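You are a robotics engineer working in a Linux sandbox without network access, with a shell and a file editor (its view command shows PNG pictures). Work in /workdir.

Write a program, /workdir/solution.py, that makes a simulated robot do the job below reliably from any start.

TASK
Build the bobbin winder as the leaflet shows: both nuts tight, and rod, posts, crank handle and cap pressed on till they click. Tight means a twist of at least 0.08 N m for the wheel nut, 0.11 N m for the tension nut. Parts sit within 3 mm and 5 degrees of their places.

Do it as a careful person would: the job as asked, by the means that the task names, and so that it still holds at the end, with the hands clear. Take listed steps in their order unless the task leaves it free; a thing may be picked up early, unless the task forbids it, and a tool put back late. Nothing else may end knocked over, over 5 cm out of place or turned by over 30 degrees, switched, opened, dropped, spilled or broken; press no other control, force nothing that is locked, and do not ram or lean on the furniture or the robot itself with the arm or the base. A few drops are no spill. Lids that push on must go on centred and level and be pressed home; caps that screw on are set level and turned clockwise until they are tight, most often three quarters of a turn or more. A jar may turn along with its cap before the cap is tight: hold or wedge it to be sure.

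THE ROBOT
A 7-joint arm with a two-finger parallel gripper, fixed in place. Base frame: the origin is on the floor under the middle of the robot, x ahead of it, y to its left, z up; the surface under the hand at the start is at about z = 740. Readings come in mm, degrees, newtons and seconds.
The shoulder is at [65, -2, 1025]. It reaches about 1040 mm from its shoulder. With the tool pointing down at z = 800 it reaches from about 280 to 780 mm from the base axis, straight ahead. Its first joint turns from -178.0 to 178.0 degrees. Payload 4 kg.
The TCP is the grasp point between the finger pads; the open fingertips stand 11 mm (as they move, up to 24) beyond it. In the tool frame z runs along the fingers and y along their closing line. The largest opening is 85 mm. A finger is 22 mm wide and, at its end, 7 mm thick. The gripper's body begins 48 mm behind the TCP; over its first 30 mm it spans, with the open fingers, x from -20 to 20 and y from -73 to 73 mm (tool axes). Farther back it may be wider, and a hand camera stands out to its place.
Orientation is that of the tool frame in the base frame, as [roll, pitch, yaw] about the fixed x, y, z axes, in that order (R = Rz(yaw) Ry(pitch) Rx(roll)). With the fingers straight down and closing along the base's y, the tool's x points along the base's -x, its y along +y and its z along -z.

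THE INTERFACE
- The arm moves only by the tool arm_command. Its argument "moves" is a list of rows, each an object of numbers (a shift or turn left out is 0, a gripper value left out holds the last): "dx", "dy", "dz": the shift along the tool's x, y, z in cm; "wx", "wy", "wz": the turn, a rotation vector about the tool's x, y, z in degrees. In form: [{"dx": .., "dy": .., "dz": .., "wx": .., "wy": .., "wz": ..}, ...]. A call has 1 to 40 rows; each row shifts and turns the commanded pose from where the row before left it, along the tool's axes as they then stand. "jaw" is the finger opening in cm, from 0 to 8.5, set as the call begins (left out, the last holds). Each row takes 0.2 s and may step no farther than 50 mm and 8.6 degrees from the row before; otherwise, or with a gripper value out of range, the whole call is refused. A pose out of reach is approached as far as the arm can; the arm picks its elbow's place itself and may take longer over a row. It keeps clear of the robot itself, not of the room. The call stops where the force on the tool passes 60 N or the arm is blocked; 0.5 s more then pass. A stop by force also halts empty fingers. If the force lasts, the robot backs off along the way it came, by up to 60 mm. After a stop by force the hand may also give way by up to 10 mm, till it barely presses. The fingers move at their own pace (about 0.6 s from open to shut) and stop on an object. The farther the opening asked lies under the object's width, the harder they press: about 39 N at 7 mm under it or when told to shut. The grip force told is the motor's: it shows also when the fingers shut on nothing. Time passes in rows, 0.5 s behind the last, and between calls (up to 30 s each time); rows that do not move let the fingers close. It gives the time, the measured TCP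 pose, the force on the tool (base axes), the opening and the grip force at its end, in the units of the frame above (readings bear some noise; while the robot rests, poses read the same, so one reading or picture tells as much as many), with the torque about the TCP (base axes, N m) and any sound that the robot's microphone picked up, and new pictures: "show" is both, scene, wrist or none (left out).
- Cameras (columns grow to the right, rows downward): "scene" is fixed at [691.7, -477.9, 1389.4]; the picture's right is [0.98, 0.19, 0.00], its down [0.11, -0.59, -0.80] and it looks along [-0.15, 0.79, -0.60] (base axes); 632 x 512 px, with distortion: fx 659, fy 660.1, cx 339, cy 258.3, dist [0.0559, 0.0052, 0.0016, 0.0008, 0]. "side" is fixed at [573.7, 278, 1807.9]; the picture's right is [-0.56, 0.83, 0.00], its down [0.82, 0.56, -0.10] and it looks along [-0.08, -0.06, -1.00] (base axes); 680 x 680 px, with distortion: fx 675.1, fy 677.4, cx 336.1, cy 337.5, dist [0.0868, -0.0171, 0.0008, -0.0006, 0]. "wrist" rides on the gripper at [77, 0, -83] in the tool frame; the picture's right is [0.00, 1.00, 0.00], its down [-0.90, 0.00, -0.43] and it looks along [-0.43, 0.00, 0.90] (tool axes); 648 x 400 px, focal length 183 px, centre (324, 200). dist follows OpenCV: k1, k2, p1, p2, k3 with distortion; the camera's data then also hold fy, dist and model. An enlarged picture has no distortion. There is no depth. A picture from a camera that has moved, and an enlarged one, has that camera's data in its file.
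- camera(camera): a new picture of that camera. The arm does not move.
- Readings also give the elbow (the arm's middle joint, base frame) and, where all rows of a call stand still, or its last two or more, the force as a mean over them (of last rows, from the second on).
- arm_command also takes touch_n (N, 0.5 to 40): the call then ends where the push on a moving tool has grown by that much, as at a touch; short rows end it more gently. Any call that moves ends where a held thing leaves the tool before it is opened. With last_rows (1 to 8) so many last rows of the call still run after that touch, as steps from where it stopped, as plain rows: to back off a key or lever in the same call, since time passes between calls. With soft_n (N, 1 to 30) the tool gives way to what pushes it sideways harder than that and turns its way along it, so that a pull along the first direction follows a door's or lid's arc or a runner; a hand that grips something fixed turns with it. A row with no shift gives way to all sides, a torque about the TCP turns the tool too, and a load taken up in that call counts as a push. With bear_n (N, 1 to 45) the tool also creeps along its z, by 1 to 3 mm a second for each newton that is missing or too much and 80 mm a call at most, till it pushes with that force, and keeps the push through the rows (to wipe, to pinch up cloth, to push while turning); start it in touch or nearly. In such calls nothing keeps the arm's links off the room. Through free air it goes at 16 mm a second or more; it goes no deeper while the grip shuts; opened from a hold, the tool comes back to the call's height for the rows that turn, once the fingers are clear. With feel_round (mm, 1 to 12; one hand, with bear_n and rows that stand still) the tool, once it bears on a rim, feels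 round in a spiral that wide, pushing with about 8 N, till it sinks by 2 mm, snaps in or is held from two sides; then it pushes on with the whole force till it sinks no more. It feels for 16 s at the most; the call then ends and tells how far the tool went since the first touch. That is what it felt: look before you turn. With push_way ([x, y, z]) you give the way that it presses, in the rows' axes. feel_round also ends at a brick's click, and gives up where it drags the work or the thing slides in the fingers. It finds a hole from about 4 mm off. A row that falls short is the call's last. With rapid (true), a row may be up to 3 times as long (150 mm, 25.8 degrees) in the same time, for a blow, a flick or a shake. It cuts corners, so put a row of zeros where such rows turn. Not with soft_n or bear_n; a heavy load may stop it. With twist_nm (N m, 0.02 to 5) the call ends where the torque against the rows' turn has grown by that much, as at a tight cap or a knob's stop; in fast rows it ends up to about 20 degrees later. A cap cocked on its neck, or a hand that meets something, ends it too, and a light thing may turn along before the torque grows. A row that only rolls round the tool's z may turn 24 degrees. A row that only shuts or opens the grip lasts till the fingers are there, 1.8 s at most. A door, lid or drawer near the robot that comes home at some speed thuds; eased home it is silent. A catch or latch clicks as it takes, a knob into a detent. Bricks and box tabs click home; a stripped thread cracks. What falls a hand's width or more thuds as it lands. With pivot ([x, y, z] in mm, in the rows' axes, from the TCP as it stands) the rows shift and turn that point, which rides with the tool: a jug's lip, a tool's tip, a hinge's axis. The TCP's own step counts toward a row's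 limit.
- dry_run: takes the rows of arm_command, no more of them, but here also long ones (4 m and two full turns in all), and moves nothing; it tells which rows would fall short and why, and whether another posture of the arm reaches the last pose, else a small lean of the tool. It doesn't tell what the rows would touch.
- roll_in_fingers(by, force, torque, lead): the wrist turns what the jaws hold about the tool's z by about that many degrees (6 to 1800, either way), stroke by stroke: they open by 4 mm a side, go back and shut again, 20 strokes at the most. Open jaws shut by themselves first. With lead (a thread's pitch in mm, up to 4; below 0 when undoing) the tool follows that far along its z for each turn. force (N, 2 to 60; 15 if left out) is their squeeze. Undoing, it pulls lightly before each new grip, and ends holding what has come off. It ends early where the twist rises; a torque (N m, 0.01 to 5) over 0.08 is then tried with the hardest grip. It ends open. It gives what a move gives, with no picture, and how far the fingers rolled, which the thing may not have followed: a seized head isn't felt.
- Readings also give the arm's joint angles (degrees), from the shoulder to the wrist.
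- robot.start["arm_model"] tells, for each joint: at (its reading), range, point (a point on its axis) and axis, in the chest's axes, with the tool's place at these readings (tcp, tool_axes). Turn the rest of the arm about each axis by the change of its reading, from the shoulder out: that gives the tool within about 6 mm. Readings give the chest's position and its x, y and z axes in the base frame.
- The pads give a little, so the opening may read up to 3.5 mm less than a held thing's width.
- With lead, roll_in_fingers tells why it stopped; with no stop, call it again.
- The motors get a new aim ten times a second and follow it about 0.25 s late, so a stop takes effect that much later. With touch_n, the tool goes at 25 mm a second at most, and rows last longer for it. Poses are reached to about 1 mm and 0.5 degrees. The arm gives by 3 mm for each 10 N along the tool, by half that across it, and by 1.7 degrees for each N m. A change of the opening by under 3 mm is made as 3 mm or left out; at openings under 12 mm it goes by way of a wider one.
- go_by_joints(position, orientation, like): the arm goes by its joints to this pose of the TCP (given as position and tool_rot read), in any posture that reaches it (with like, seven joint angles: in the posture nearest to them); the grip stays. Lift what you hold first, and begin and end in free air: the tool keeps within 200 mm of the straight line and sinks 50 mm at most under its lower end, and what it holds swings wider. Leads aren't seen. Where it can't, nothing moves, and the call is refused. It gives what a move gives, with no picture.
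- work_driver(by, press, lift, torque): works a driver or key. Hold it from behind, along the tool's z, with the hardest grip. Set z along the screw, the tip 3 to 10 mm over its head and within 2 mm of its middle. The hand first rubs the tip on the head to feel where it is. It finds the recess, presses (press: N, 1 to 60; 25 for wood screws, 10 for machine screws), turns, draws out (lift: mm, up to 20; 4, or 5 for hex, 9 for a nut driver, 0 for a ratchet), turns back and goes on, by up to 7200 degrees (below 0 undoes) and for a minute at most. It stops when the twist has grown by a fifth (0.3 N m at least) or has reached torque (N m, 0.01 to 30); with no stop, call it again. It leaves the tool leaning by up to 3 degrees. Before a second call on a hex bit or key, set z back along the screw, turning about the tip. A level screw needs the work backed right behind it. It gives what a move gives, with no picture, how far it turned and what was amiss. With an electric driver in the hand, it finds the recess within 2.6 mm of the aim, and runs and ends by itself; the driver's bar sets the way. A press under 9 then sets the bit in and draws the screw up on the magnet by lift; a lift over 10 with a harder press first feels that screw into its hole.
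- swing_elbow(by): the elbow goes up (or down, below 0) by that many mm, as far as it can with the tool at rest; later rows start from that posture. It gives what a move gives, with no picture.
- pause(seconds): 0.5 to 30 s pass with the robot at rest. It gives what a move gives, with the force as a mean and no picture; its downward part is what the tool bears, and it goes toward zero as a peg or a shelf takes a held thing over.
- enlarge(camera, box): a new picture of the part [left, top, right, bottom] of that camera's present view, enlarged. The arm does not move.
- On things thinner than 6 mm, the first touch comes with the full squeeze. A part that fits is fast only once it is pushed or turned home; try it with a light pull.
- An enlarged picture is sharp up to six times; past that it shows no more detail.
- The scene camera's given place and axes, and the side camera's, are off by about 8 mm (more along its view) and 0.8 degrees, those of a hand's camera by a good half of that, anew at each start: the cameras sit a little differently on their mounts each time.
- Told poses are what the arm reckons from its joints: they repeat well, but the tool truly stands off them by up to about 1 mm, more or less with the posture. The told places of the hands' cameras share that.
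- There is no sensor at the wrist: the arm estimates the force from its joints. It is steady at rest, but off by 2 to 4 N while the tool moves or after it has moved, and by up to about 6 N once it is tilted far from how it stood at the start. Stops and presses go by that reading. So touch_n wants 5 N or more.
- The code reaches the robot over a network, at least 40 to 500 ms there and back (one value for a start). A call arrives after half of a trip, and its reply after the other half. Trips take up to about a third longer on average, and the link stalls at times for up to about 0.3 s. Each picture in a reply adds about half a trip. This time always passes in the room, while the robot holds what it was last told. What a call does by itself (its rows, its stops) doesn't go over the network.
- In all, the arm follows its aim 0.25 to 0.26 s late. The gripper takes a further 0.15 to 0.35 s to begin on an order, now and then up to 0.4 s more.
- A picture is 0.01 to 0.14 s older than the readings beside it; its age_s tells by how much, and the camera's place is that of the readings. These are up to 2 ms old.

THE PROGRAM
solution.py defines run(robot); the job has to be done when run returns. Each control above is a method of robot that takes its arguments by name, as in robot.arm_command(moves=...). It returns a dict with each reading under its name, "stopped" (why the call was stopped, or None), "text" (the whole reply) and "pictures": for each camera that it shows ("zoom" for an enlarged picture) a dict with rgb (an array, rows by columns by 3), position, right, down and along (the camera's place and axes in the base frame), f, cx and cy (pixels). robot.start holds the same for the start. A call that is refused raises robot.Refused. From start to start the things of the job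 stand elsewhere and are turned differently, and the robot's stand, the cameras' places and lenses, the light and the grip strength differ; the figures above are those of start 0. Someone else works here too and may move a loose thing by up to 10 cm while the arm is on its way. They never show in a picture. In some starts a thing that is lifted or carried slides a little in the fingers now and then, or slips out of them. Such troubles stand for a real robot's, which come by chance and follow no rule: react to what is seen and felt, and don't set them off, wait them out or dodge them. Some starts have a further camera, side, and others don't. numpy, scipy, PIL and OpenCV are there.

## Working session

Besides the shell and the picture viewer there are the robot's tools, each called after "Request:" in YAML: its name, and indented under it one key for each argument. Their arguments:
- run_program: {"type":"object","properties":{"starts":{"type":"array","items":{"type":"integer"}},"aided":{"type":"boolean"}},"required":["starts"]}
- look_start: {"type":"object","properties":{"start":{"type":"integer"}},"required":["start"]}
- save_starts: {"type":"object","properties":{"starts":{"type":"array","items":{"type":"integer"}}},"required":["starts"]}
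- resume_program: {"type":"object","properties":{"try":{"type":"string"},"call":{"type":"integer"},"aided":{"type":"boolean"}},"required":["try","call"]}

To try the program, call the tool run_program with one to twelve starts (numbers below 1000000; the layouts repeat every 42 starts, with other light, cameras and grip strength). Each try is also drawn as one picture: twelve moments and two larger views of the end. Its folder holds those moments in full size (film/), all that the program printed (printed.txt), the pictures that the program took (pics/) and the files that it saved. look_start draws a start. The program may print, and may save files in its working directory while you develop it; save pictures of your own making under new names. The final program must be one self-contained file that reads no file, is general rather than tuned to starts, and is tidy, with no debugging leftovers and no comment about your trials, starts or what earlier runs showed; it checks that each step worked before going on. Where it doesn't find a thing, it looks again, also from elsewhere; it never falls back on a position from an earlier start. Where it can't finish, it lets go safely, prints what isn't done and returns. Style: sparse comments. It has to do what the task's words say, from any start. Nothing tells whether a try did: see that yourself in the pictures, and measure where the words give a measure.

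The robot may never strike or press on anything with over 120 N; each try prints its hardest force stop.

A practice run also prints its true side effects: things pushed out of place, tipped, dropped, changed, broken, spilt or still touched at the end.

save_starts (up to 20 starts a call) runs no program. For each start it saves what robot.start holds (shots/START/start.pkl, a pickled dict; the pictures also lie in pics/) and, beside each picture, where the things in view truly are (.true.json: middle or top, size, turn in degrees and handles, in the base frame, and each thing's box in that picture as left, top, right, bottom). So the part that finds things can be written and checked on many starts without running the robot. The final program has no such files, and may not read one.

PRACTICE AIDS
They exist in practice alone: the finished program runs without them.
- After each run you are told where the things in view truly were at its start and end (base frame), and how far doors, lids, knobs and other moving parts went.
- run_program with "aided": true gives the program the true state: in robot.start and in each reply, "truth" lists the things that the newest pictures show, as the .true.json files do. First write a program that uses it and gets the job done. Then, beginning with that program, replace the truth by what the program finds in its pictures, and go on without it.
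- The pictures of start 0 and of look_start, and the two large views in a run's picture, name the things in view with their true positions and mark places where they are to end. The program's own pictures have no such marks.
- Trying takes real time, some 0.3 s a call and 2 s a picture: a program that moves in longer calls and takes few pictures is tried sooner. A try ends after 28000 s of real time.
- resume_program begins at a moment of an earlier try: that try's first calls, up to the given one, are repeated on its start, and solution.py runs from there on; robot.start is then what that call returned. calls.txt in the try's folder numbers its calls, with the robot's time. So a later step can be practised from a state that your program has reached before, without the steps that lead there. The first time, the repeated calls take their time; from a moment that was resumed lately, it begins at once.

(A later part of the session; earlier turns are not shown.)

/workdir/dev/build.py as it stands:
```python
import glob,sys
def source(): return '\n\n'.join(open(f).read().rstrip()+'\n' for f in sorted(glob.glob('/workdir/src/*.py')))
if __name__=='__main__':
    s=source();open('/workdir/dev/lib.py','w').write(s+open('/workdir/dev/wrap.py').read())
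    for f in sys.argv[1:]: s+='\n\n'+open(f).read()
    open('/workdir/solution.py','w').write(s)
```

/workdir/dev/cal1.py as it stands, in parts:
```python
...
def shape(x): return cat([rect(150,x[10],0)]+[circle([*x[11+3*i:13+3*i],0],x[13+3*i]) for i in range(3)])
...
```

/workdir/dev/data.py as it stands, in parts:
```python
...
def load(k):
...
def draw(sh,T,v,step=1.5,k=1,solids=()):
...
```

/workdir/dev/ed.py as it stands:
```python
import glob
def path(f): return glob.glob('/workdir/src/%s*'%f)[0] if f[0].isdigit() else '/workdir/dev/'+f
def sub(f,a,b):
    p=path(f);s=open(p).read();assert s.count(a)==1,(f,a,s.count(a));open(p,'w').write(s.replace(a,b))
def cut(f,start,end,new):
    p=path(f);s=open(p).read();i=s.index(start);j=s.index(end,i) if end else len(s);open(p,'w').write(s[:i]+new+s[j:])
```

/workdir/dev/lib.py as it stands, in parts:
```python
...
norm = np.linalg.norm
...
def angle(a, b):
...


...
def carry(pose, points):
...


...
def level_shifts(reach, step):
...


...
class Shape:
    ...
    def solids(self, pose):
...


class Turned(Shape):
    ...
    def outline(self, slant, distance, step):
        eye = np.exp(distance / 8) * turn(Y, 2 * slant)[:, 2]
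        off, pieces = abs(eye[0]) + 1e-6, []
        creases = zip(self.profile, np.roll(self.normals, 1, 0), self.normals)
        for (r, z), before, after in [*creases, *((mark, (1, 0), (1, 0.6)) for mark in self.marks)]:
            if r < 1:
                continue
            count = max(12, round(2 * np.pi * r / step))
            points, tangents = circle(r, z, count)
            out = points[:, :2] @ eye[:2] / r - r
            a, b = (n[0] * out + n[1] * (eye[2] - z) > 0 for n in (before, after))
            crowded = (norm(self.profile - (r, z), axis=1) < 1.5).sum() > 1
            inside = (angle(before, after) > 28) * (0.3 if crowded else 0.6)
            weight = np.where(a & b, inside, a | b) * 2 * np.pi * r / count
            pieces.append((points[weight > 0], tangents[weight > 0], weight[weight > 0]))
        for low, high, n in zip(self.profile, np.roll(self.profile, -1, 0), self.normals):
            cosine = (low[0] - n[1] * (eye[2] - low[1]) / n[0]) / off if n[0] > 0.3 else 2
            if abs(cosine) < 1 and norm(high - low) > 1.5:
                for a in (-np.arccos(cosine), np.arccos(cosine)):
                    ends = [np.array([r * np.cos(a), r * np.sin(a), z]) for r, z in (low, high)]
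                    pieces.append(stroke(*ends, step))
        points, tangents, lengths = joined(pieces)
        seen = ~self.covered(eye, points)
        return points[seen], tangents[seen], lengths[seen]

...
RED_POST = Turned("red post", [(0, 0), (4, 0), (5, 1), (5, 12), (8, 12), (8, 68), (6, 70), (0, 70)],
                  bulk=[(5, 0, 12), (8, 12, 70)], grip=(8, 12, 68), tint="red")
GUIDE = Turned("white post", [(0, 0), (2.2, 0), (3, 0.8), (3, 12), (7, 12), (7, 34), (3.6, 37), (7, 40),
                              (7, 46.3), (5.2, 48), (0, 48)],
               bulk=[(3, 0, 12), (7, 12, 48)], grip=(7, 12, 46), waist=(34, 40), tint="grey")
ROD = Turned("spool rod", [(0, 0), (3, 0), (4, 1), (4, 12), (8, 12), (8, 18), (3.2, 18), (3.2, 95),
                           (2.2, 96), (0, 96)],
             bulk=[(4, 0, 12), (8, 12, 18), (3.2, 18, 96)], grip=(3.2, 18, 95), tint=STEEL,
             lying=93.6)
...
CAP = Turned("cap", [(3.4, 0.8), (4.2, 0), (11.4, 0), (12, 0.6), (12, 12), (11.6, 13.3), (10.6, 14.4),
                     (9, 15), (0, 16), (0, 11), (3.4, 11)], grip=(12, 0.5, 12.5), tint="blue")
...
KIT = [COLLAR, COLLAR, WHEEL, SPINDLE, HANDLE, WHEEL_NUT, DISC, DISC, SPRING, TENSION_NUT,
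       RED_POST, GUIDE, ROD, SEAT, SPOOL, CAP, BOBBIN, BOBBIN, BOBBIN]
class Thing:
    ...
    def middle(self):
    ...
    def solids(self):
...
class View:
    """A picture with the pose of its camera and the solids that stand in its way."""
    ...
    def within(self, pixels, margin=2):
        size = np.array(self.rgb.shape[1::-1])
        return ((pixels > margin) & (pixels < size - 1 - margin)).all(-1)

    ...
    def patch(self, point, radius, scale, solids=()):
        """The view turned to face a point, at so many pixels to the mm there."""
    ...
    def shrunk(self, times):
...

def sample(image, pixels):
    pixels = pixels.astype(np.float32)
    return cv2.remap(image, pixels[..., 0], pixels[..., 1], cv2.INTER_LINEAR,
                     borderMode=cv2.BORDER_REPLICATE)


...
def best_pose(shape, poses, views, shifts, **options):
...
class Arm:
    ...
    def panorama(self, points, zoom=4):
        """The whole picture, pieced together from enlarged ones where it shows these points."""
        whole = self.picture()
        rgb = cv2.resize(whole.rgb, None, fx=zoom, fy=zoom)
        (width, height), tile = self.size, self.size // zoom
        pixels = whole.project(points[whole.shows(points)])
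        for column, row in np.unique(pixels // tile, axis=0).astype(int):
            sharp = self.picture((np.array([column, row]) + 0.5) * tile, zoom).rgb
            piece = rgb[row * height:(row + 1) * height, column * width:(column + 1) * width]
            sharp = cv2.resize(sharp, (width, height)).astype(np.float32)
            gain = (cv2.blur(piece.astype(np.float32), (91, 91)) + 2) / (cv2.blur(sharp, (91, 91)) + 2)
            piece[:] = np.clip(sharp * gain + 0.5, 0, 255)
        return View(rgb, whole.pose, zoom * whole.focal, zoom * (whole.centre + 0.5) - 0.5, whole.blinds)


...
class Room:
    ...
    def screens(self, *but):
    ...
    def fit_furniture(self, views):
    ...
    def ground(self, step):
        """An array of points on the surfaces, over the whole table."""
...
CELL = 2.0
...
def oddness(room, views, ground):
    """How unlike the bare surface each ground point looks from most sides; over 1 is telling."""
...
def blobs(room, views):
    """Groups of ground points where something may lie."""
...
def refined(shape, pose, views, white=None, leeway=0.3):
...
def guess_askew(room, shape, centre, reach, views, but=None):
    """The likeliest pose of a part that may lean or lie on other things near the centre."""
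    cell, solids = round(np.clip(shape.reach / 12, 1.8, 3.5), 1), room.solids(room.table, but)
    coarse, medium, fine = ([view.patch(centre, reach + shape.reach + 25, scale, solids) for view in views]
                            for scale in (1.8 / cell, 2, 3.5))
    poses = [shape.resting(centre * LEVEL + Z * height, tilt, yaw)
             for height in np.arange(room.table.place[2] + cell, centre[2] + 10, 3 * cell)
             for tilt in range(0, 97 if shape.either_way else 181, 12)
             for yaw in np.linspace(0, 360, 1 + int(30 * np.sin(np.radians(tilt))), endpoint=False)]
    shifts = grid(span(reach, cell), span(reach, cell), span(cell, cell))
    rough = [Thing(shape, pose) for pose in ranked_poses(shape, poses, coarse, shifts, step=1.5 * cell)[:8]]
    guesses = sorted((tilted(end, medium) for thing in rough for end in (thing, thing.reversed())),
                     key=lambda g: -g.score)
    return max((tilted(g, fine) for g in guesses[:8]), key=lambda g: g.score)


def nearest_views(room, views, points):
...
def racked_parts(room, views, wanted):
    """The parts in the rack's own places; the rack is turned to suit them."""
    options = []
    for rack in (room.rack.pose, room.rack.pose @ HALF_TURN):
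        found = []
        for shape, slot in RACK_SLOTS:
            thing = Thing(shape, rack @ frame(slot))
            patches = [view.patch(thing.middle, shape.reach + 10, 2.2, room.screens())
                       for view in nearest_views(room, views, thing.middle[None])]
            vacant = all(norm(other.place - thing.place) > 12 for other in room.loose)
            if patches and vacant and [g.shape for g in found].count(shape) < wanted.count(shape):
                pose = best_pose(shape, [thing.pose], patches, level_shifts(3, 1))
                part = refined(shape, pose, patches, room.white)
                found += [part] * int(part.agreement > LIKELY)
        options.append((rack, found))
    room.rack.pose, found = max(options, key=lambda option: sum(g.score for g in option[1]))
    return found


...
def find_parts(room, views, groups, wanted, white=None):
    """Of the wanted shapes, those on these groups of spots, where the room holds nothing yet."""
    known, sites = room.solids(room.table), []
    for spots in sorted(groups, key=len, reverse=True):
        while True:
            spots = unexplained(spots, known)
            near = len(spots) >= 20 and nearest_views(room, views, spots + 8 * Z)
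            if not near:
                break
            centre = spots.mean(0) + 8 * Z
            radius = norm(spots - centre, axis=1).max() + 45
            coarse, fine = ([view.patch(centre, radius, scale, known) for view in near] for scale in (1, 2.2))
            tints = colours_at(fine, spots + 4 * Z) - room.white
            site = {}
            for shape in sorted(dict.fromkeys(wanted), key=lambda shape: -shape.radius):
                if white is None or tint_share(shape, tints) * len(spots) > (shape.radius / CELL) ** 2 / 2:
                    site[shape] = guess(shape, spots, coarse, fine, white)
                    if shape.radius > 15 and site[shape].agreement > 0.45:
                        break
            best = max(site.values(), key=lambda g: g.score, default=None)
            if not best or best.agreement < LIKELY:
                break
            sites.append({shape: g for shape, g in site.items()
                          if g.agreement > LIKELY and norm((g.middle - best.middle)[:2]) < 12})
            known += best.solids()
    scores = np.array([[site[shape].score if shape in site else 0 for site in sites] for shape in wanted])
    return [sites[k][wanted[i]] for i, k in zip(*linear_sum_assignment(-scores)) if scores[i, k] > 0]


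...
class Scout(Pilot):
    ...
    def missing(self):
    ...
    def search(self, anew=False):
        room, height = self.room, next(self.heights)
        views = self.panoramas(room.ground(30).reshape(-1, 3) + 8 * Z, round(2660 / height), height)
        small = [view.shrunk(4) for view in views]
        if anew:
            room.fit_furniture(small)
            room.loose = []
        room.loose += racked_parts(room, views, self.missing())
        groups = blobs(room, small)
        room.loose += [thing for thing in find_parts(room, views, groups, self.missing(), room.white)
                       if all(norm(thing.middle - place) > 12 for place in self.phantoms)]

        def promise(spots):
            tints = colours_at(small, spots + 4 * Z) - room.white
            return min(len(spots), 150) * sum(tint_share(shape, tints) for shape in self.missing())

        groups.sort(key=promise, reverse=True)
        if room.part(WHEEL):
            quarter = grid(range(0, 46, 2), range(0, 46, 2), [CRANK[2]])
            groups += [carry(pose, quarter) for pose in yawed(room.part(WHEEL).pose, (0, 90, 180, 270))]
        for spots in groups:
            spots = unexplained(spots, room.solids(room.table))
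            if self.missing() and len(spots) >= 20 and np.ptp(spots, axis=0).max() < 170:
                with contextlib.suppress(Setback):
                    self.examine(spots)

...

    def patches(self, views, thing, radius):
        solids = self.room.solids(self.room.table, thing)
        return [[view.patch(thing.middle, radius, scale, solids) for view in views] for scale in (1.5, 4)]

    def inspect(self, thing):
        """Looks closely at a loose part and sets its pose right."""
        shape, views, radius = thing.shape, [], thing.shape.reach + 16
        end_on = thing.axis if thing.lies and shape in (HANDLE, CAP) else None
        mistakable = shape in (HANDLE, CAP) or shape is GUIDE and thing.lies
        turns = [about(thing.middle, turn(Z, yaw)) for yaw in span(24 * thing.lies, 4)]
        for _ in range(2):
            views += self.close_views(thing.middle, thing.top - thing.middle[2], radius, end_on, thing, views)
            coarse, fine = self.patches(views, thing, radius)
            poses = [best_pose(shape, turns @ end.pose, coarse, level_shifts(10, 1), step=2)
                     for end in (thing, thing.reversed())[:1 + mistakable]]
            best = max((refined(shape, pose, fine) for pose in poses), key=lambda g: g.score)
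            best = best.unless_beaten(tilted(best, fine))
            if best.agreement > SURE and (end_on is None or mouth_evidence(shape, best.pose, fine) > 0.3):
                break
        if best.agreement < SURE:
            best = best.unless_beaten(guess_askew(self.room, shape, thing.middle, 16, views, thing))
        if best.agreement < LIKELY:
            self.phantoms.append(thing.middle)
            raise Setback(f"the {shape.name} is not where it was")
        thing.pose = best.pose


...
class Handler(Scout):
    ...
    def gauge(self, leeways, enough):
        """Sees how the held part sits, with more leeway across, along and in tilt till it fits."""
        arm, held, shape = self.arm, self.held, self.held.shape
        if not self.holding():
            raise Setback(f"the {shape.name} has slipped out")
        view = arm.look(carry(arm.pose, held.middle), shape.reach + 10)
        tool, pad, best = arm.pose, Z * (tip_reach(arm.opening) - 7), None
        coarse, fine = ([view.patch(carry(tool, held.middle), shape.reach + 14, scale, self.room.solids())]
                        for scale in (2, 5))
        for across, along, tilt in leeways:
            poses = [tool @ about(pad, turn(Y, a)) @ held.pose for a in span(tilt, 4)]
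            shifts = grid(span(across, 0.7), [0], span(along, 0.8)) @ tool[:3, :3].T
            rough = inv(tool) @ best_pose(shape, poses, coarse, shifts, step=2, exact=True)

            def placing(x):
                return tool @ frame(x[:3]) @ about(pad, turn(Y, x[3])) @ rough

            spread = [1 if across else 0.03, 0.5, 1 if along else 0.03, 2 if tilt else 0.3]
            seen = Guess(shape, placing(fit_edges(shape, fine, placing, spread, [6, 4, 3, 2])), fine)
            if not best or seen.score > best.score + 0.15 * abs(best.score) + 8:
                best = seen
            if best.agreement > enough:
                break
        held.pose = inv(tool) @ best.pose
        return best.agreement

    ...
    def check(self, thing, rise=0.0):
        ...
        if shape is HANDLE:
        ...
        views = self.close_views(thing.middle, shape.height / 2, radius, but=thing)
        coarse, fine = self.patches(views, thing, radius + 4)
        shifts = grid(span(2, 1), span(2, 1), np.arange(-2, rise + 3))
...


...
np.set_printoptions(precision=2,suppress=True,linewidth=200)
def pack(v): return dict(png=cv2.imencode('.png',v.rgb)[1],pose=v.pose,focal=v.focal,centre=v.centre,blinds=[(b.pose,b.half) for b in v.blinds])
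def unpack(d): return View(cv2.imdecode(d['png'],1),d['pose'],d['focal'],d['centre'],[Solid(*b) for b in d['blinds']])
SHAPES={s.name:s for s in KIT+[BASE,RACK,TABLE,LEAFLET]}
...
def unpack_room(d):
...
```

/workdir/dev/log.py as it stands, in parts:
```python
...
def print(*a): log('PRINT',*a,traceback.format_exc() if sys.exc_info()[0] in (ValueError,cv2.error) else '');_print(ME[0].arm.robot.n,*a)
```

Request:
run_program:
  starts: [9,13,14,15,19,42,48,50,53,55,56,61]
  aided: true

```text
start 9: the program ran to its end; ended at 2251 s after 1105 calls; force stops 0; side effects: none; picture: runs/038_start9/film.png
truly, at the start (base frame, mm): winder base middle [420.0, -145.0, 775.0], turned -168.0 degrees; brass collar middle [424.0, -8.0, 745.0], turned -112.0 degrees; brass collar middle [610.0, -7.0, 745.0], turned 84.0 degrees; drive wheel middle [421.0, -372.0, 753.0], turned 148.0 degrees; tyred spindle middle [622.0, -69.0, 764.0], turned 8.0 degrees; tension disc middle [321.0, 211.0, 766.0], turned -93.0 degrees; tension disc middle [318.0, 153.0, 766.0], turned -93.0 degrees; tension spring middle [636.0, 158.0, 748.0], turned -87.0 degrees; spool seat middle [421.0, -487.0, 744.0], turned 96.0 degrees; large spool middle [541.0, -351.0, 769.0], turned 96.0 degrees; metal bobbin middle [323.0, 4.0, 745.0], turned 116.0 degrees; metal bobbin middle [333.0, 111.0, 745.0], turned 159.0 degrees; metal bobbin middle [554.0, 33.0, 745.0], turned -163.0 degrees; wheel nut middle [273.0, -3.0, 746.0], turned -101.0 degrees; crank handle middle [598.0, -314.0, 748.0], turned -20.0 degrees; tension nut middle [401.0, 79.0, 746.0], turned -90.0 degrees
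truly, at the end (base frame, mm): winder base middle [420.0, -145.0, 775.0], turned -168.0 degrees; brass collar middle [331.0, -173.0, 767.0], turned -170.0 degrees; brass collar middle [392.0, -159.0, 767.0], turned 128.0 degrees; drive wheel middle [331.0, -172.0, 785.0], turned -168.0 degrees; tyred spindle middle [392.0, -160.0, 796.0], turned 41.0 degrees; tension disc middle [471.0, -92.0, 777.0], turned -127.0 degrees; tension disc middle [472.0, -91.0, 772.0], turned -130.0 degrees; tension spring middle [471.0, -91.0, 788.0], turned -169.0 degrees; spool seat middle [533.0, -159.0, 773.0], turned -10.0 degrees; large spool middle [533.0, -158.0, 806.0], turned 27.0 degrees; metal bobbin middle [438.0, -193.0, 767.0], turned 95.0 degrees; metal bobbin middle [392.0, -160.0, 813.0], turned 49.0 degrees; metal bobbin middle [478.0, -180.0, 767.0], turned -173.0 degrees; wheel nut middle [331.0, -172.0, 806.0], turned 116.0 degrees; crank handle middle [293.0, -180.0, 800.0], turned -151.0 degrees; tension nut middle [472.0, -92.0, 802.0], turned -148.0 degrees
273 Setback: stopped in row 16: the held thing left the tool; the commanded pose is now the measured one.
1103 The bobbin winder is built.

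start 13: the simulator could not run this start; take another

start 14: the simulator could not run this start; take another

start 15: the simulator could not run this start; take another

start 19: the program did not end by itself; ended at 115 s after 138 calls; force stops 0; side effects: none; picture: runs/038_start19/film.png
truly, at the start (base frame, mm): winder base middle [446.0, 308.0, 775.0], turned -43.0 degrees; brass collar middle [193.0, 346.0, 745.0], turned 171.0 degrees; brass collar middle [486.0, 499.0, 745.0], turned -67.0 degrees; drive wheel middle [666.0, 100.0, 753.0], turned 49.0 degrees; tyred spindle middle [334.0, 185.0, 764.0], turned 83.0 degrees; tension disc middle [182.0, 470.0, 766.0], turned -46.0 degrees; tension disc middle [222.0, 428.0, 766.0], turned -46.0 degrees; tension spring middle [115.0, 441.0, 748.0], turned -148.0 degrees; spool seat middle [564.0, -15.0, 744.0], turned -76.0 degrees; large spool middle [654.0, 300.0, 769.0], turned 179.0 degrees; metal bobbin middle [176.0, 542.0, 761.0], turned -97.0 degrees; metal bobbin middle [355.0, 538.0, 761.0], turned 10.0 degrees; metal bobbin middle [78.0, 494.0, 745.0], turned 169.0 degrees; wheel nut middle [418.0, 625.0, 746.0], turned 17.0 degrees; crank handle middle [699.0, 247.0, 748.0], turned 30.0 degrees; tension nut middle [280.0, 318.0, 746.0], turned -95.0 degrees
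truly, at the end (base frame, mm): winder base middle [446.0, 308.0, 775.0], turned -43.0 degrees; brass collar middle [193.0, 346.0, 745.0], turned 171.0 degrees; brass collar middle [486.0, 499.0, 745.0], turned -67.0 degrees; drive wheel middle [666.0, 100.0, 753.0], turned 49.0 degrees; tyred spindle middle [334.0, 185.0, 764.0], turned 83.0 degrees; tension disc middle [182.0, 470.0, 766.0], turned -46.0 degrees; tension disc middle [222.0, 428.0, 766.0], turned -46.0 degrees; tension spring middle [115.0, 441.0, 748.0], turned -148.0 degrees; spool seat middle [564.0, -15.0, 744.0], turned -76.0 degrees; large spool middle [654.0, 300.0, 769.0], turned 179.0 degrees; metal bobbin middle [176.0, 542.0, 761.0], turned -97.0 degrees; metal bobbin middle [355.0, 538.0, 761.0], turned 10.0 degrees; metal bobbin middle [78.0, 494.0, 745.0], turned 169.0 degrees; wheel nut middle [418.0, 625.0, 746.0], turned 17.0 degrees; crank handle middle [699.0, 247.0, 748.0], turned 30.0 degrees; tension nut middle [280.0, 318.0, 746.0], turned -95.0 degrees

start 42: the simulator could not run this start; take another

start 48: the program ran to its end; ended at 1933 s after 877 calls; force stops 0; side effects: none; picture: runs/038_start48/film.png
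truly, at the start (base frame, mm): winder base middle [455.0, -150.0, 775.0], turned -90.0 degrees; brass collar middle [345.0, 205.0, 761.0], turned -48.0 degrees; brass collar middle [419.0, 116.0, 761.0], turned -80.0 degrees; drive wheel middle [395.0, -400.0, 753.0], turned -154.0 degrees; tyred spindle middle [622.0, 192.0, 764.0], turned 28.0 degrees; tension disc middle [339.0, 135.0, 766.0], turned -90.0 degrees; tension disc middle [339.0, 77.0, 766.0], turned -90.0 degrees; tension spring middle [277.0, -1.0, 748.0], turned -11.0 degrees; spool seat middle [491.0, -512.0, 744.0], turned -15.0 degrees; large spool middle [330.0, -180.0, 769.0], turned -102.0 degrees; metal bobbin middle [589.0, -201.0, 745.0], turned 60.0 degrees; metal bobbin middle [587.0, -91.0, 745.0], turned -174.0 degrees; metal bobbin middle [347.0, -95.0, 745.0], turned 32.0 degrees; wheel nut middle [568.0, 13.0, 746.0], turned 16.0 degrees; crank handle middle [542.0, -422.0, 748.0], turned -163.0 degrees; tension nut middle [285.0, 208.0, 746.0], turned -83.0 degrees
truly, at the end (base frame, mm): winder base middle [455.0, -150.0, 775.0], turned -90.0 degrees; brass collar middle [463.0, -180.0, 767.0], turned -108.0 degrees; brass collar middle [463.0, -242.0, 767.0], turned -170.0 degrees; drive wheel middle [463.0, -242.0, 785.0], turned -93.0 degrees; tyred spindle middle [463.0, -180.0, 796.0], turned -61.0 degrees; tension disc middle [413.0, -88.0, 777.0], turned 172.0 degrees; tension disc middle [413.0, -87.0, 772.0], turned 171.0 degrees; tension spring middle [413.0, -87.0, 788.0], turned -115.0 degrees; spool seat middle [491.0, -42.0, 773.0], turned -171.0 degrees; large spool middle [491.0, -41.0, 806.0], turned -141.0 degrees; metal bobbin middle [505.0, -142.0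, 767.0], turned 127.0 degrees; metal bobbin middle [501.0, -100.0, 767.0], turned 95.0 degrees; metal bobbin middle [463.0, -180.0, 813.0], turned -29.0 degrees; wheel nut middle [463.0, -242.0, 806.0], turned -170.0 degrees; crank handle middle [461.0, -281.0, 800.0], turned -92.0 degrees; tension nut middle [413.0, -88.0, 802.0], turned 157.0 degrees
875 The bobbin winder is built.

start 50: the program ran to its end; ended at 2172 s after 936 calls; force stops 0; side effects: none; picture: runs/038_start50/film.png
truly, at the start (base frame, mm): winder base middle [502.0, 200.0, 775.0], turned -37.0 degrees; brass collar middle [399.0, 410.0, 761.0], turned 12.0 degrees; brass collar middle [393.0, 540.0, 761.0], turned -119.0 degrees; drive wheel middle [860.0, 98.0, 753.0], turned 164.0 degrees; tyred spindle middle [296.0, 474.0, 780.0], turned -136.0 degrees; tension disc middle [250.0, 371.0, 766.0], turned -45.0 degrees; tension disc middle [291.0, 330.0, 766.0], turned -45.0 degrees; tension spring middle [240.0, 276.0, 748.0], turned 107.0 degrees; spool seat middle [722.0, -49.0, 744.0], turned -98.0 degrees; large spool middle [737.0, 157.0, 769.0], turned 68.0 degrees; metal bobbin middle [510.0, 450.0, 745.0], turned -128.0 degrees; metal bobbin middle [165.0, 433.0, 745.0], turned -21.0 degrees; metal bobbin middle [560.0, 372.0, 745.0], turned -156.0 degrees; wheel nut middle [244.0, 436.0, 762.0], turned -17.0 degrees; crank handle middle [698.0, 52.0, 748.0], turned 148.0 degrees; tension nut middle [419.0, 629.0, 746.0], turned -163.0 degrees
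truly, at the end (base frame, mm): winder base middle [502.0, 200.0, 775.0], turned -37.0 degrees; brass collar middle [581.0, 151.0, 767.0], turned -24.0 degrees; brass collar middle [531.0, 188.0, 767.0], turned 106.0 degrees; drive wheel middle [581.0, 152.0, 785.0], turned -38.0 degrees; tyred spindle middle [532.0, 188.0, 796.0], turned -174.0 degrees; tension disc middle [428.0, 203.0, 777.0], turned -80.0 degrees; tension disc middle [427.0, 203.0, 772.0], turned -67.0 degrees; tension spring middle [427.0, 203.0, 788.0], turned 51.0 degrees; spool seat middle [437.0, 293.0, 773.0], turned 157.0 degrees; large spool middle [437.0, 293.0, 806.0], turned 33.0 degrees; metal bobbin middle [526.0, 244.0, 767.0], turned -5.0 degrees; metal bobbin middle [531.0, 188.0, 813.0], turned -178.0 degrees; metal bobbin middle [489.0, 267.0, 767.0], turned 168.0 degrees; wheel nut middle [581.0, 151.0, 806.0], turned -54.0 degrees; crank handle middle [611.0, 127.0, 800.0], turned -81.0 degrees; tension nut middle [428.0, 203.0, 802.0], turned 116.0 degrees
934 The bobbin winder is built.

start 53: the simulator could not run this start; take another

start 55: the program ran to its end; ended at 2618 s after 1227 calls; force stops 0; side effects: none; picture: runs/038_start55/film.png
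truly, at the start (base frame, mm): winder base middle [500.0, 207.0, 775.0], turned 48.0 degrees; brass collar middle [303.0, 193.0, 745.0], turned 142.0 degrees; brass collar middle [296.0, 359.0, 745.0], turned 84.0 degrees; drive wheel middle [596.0, 89.0, 753.0], turned 41.0 degrees; tyred spindle middle [139.0, 340.0, 764.0], turned -16.0 degrees; tension disc middle [157.0, 413.0, 766.0], turned -48.0 degrees; tension disc middle [196.0, 370.0, 766.0], turned -48.0 degrees; tension spring middle [305.0, 654.0, 748.0], turned -99.0 degrees; spool seat middle [689.0, 6.0, 744.0], turned 74.0 degrees; large spool middle [703.0, 147.0, 769.0], turned -14.0 degrees; metal bobbin middle [496.0, 383.0, 745.0], turned -64.0 degrees; metal bobbin middle [339.0, 378.0, 745.0], turned 54.0 degrees; metal bobbin middle [75.0, 492.0, 745.0], turned 123.0 degrees; wheel nut middle [306.0, 480.0, 762.0], turned -31.0 degrees; crank handle middle [749.0, 218.0, 748.0], turned -63.0 degrees; tension nut middle [232.0, 305.0, 746.0], turned -101.0 degrees
truly, at the end (base frame, mm): winder base middle [500.0, 207.0, 775.0], turned 48.0 degrees; brass collar middle [555.0, 281.0, 767.0], turned 177.0 degrees; brass collar middle [514.0, 235.0, 767.0], turned 86.0 degrees; drive wheel middle [555.0, 281.0, 785.0], turned 47.0 degrees; tyred spindle middle [514.0, 235.0, 796.0], turned 146.0 degrees; tension disc middle [490.0, 133.0, 777.0], turned -65.0 degrees; tension disc middle [490.0, 132.0, 772.0], turned -49.0 degrees; tension spring middle [489.0, 132.0, 788.0], turned -93.0 degrees; spool seat middle [401.0, 151.0, 773.0], turned -103.0 degrees; large spool middle [401.0, 150.0, 806.0], turned 37.0 degrees; metal bobbin middle [433.0, 200.0, 767.0], turned -50.0 degrees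; metal bobbin middle [457.0, 234.0, 767.0], turned 21.0 degrees; metal bobbin middle [514.0, 235.0, 813.0], turned 86.0 degrees; wheel nut middle [555.0, 281.0, 806.0], turned 18.0 degrees; crank handle middle [582.0, 309.0, 800.0], turned 83.0 degrees; tension nut middle [490.0, 133.0, 802.0], turned -63.0 degrees
533 Setback: the white post is not where it was.
1041 Setback: stopped in row 12: the held thing left the tool; the commanded pose is now the measured one.
1225 The bobbin winder is built.

start 56: the simulator could not run this start; take another

start 61: the program ran to its end; ended at 1926 s after 1010 calls; force stops 0; side effects: none; picture: runs/038_start61/film.png
truly, at the start (base frame, mm): winder base middle [446.0, 308.0, 775.0], turned -43.0 degrees; brass collar middle [193.0, 346.0, 745.0], turned 171.0 degrees; brass collar middle [486.0, 499.0, 745.0], turned -67.0 degrees; drive wheel middle [666.0, 100.0, 753.0], turned 49.0 degrees; tyred spindle middle [334.0, 185.0, 764.0], turned 83.0 degrees; tension disc middle [182.0, 470.0, 766.0], turned -46.0 degrees; tension disc middle [222.0, 428.0, 766.0], turned -46.0 degrees; tension spring middle [115.0, 441.0, 748.0], turned -148.0 degrees; spool seat middle [564.0, -15.0, 744.0], turned -76.0 degrees; large spool middle [654.0, 300.0, 769.0], turned 179.0 degrees; metal bobbin middle [176.0, 542.0, 761.0], turned -97.0 degrees; metal bobbin middle [355.0, 538.0, 761.0], turned 10.0 degrees; metal bobbin middle [78.0, 494.0, 745.0], turned 169.0 degrees; wheel nut middle [418.0, 625.0, 746.0], turned 17.0 degrees; crank handle middle [699.0, 247.0, 748.0], turned 30.0 degrees; tension nut middle [280.0, 318.0, 746.0], turned -95.0 degrees
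truly, at the end (base frame, mm): winder base middle [446.0, 308.0, 775.0], turned -43.0 degrees; brass collar middle [474.0, 293.0, 767.0], turned 70.0 degrees; brass collar middle [519.0, 252.0, 767.0], turned 134.0 degrees; drive wheel middle [519.0, 252.0, 785.0], turned -42.0 degrees; tyred spindle middle [474.0, 294.0, 796.0], turned 27.0 degrees; tension disc middle [372.0, 319.0, 777.0], turned -66.0 degrees; tension disc middle [372.0, 319.0, 772.0], turned 25.0 degrees; tension spring middle [373.0, 320.0, 788.0], turned 162.0 degrees; spool seat middle [391.0, 408.0, 773.0], turned -148.0 degrees; large spool middle [391.0, 409.0, 806.0], turned 119.0 degrees; metal bobbin middle [474.0, 350.0, 767.0], turned -155.0 degrees; metal bobbin middle [441.0, 376.0, 767.0], turned -48.0 degrees; metal bobbin middle [474.0, 293.0, 813.0], turned 115.0 degrees; wheel nut middle [519.0, 252.0, 806.0], turned -66.0 degrees; crank handle middle [548.0, 226.0, 800.0], turned -59.0 degrees; tension nut middle [372.0, 319.0, 802.0], turned -170.0 degrees
142 Setback: the brass collar is not where it was.
1008 The bobbin winder is built.
```

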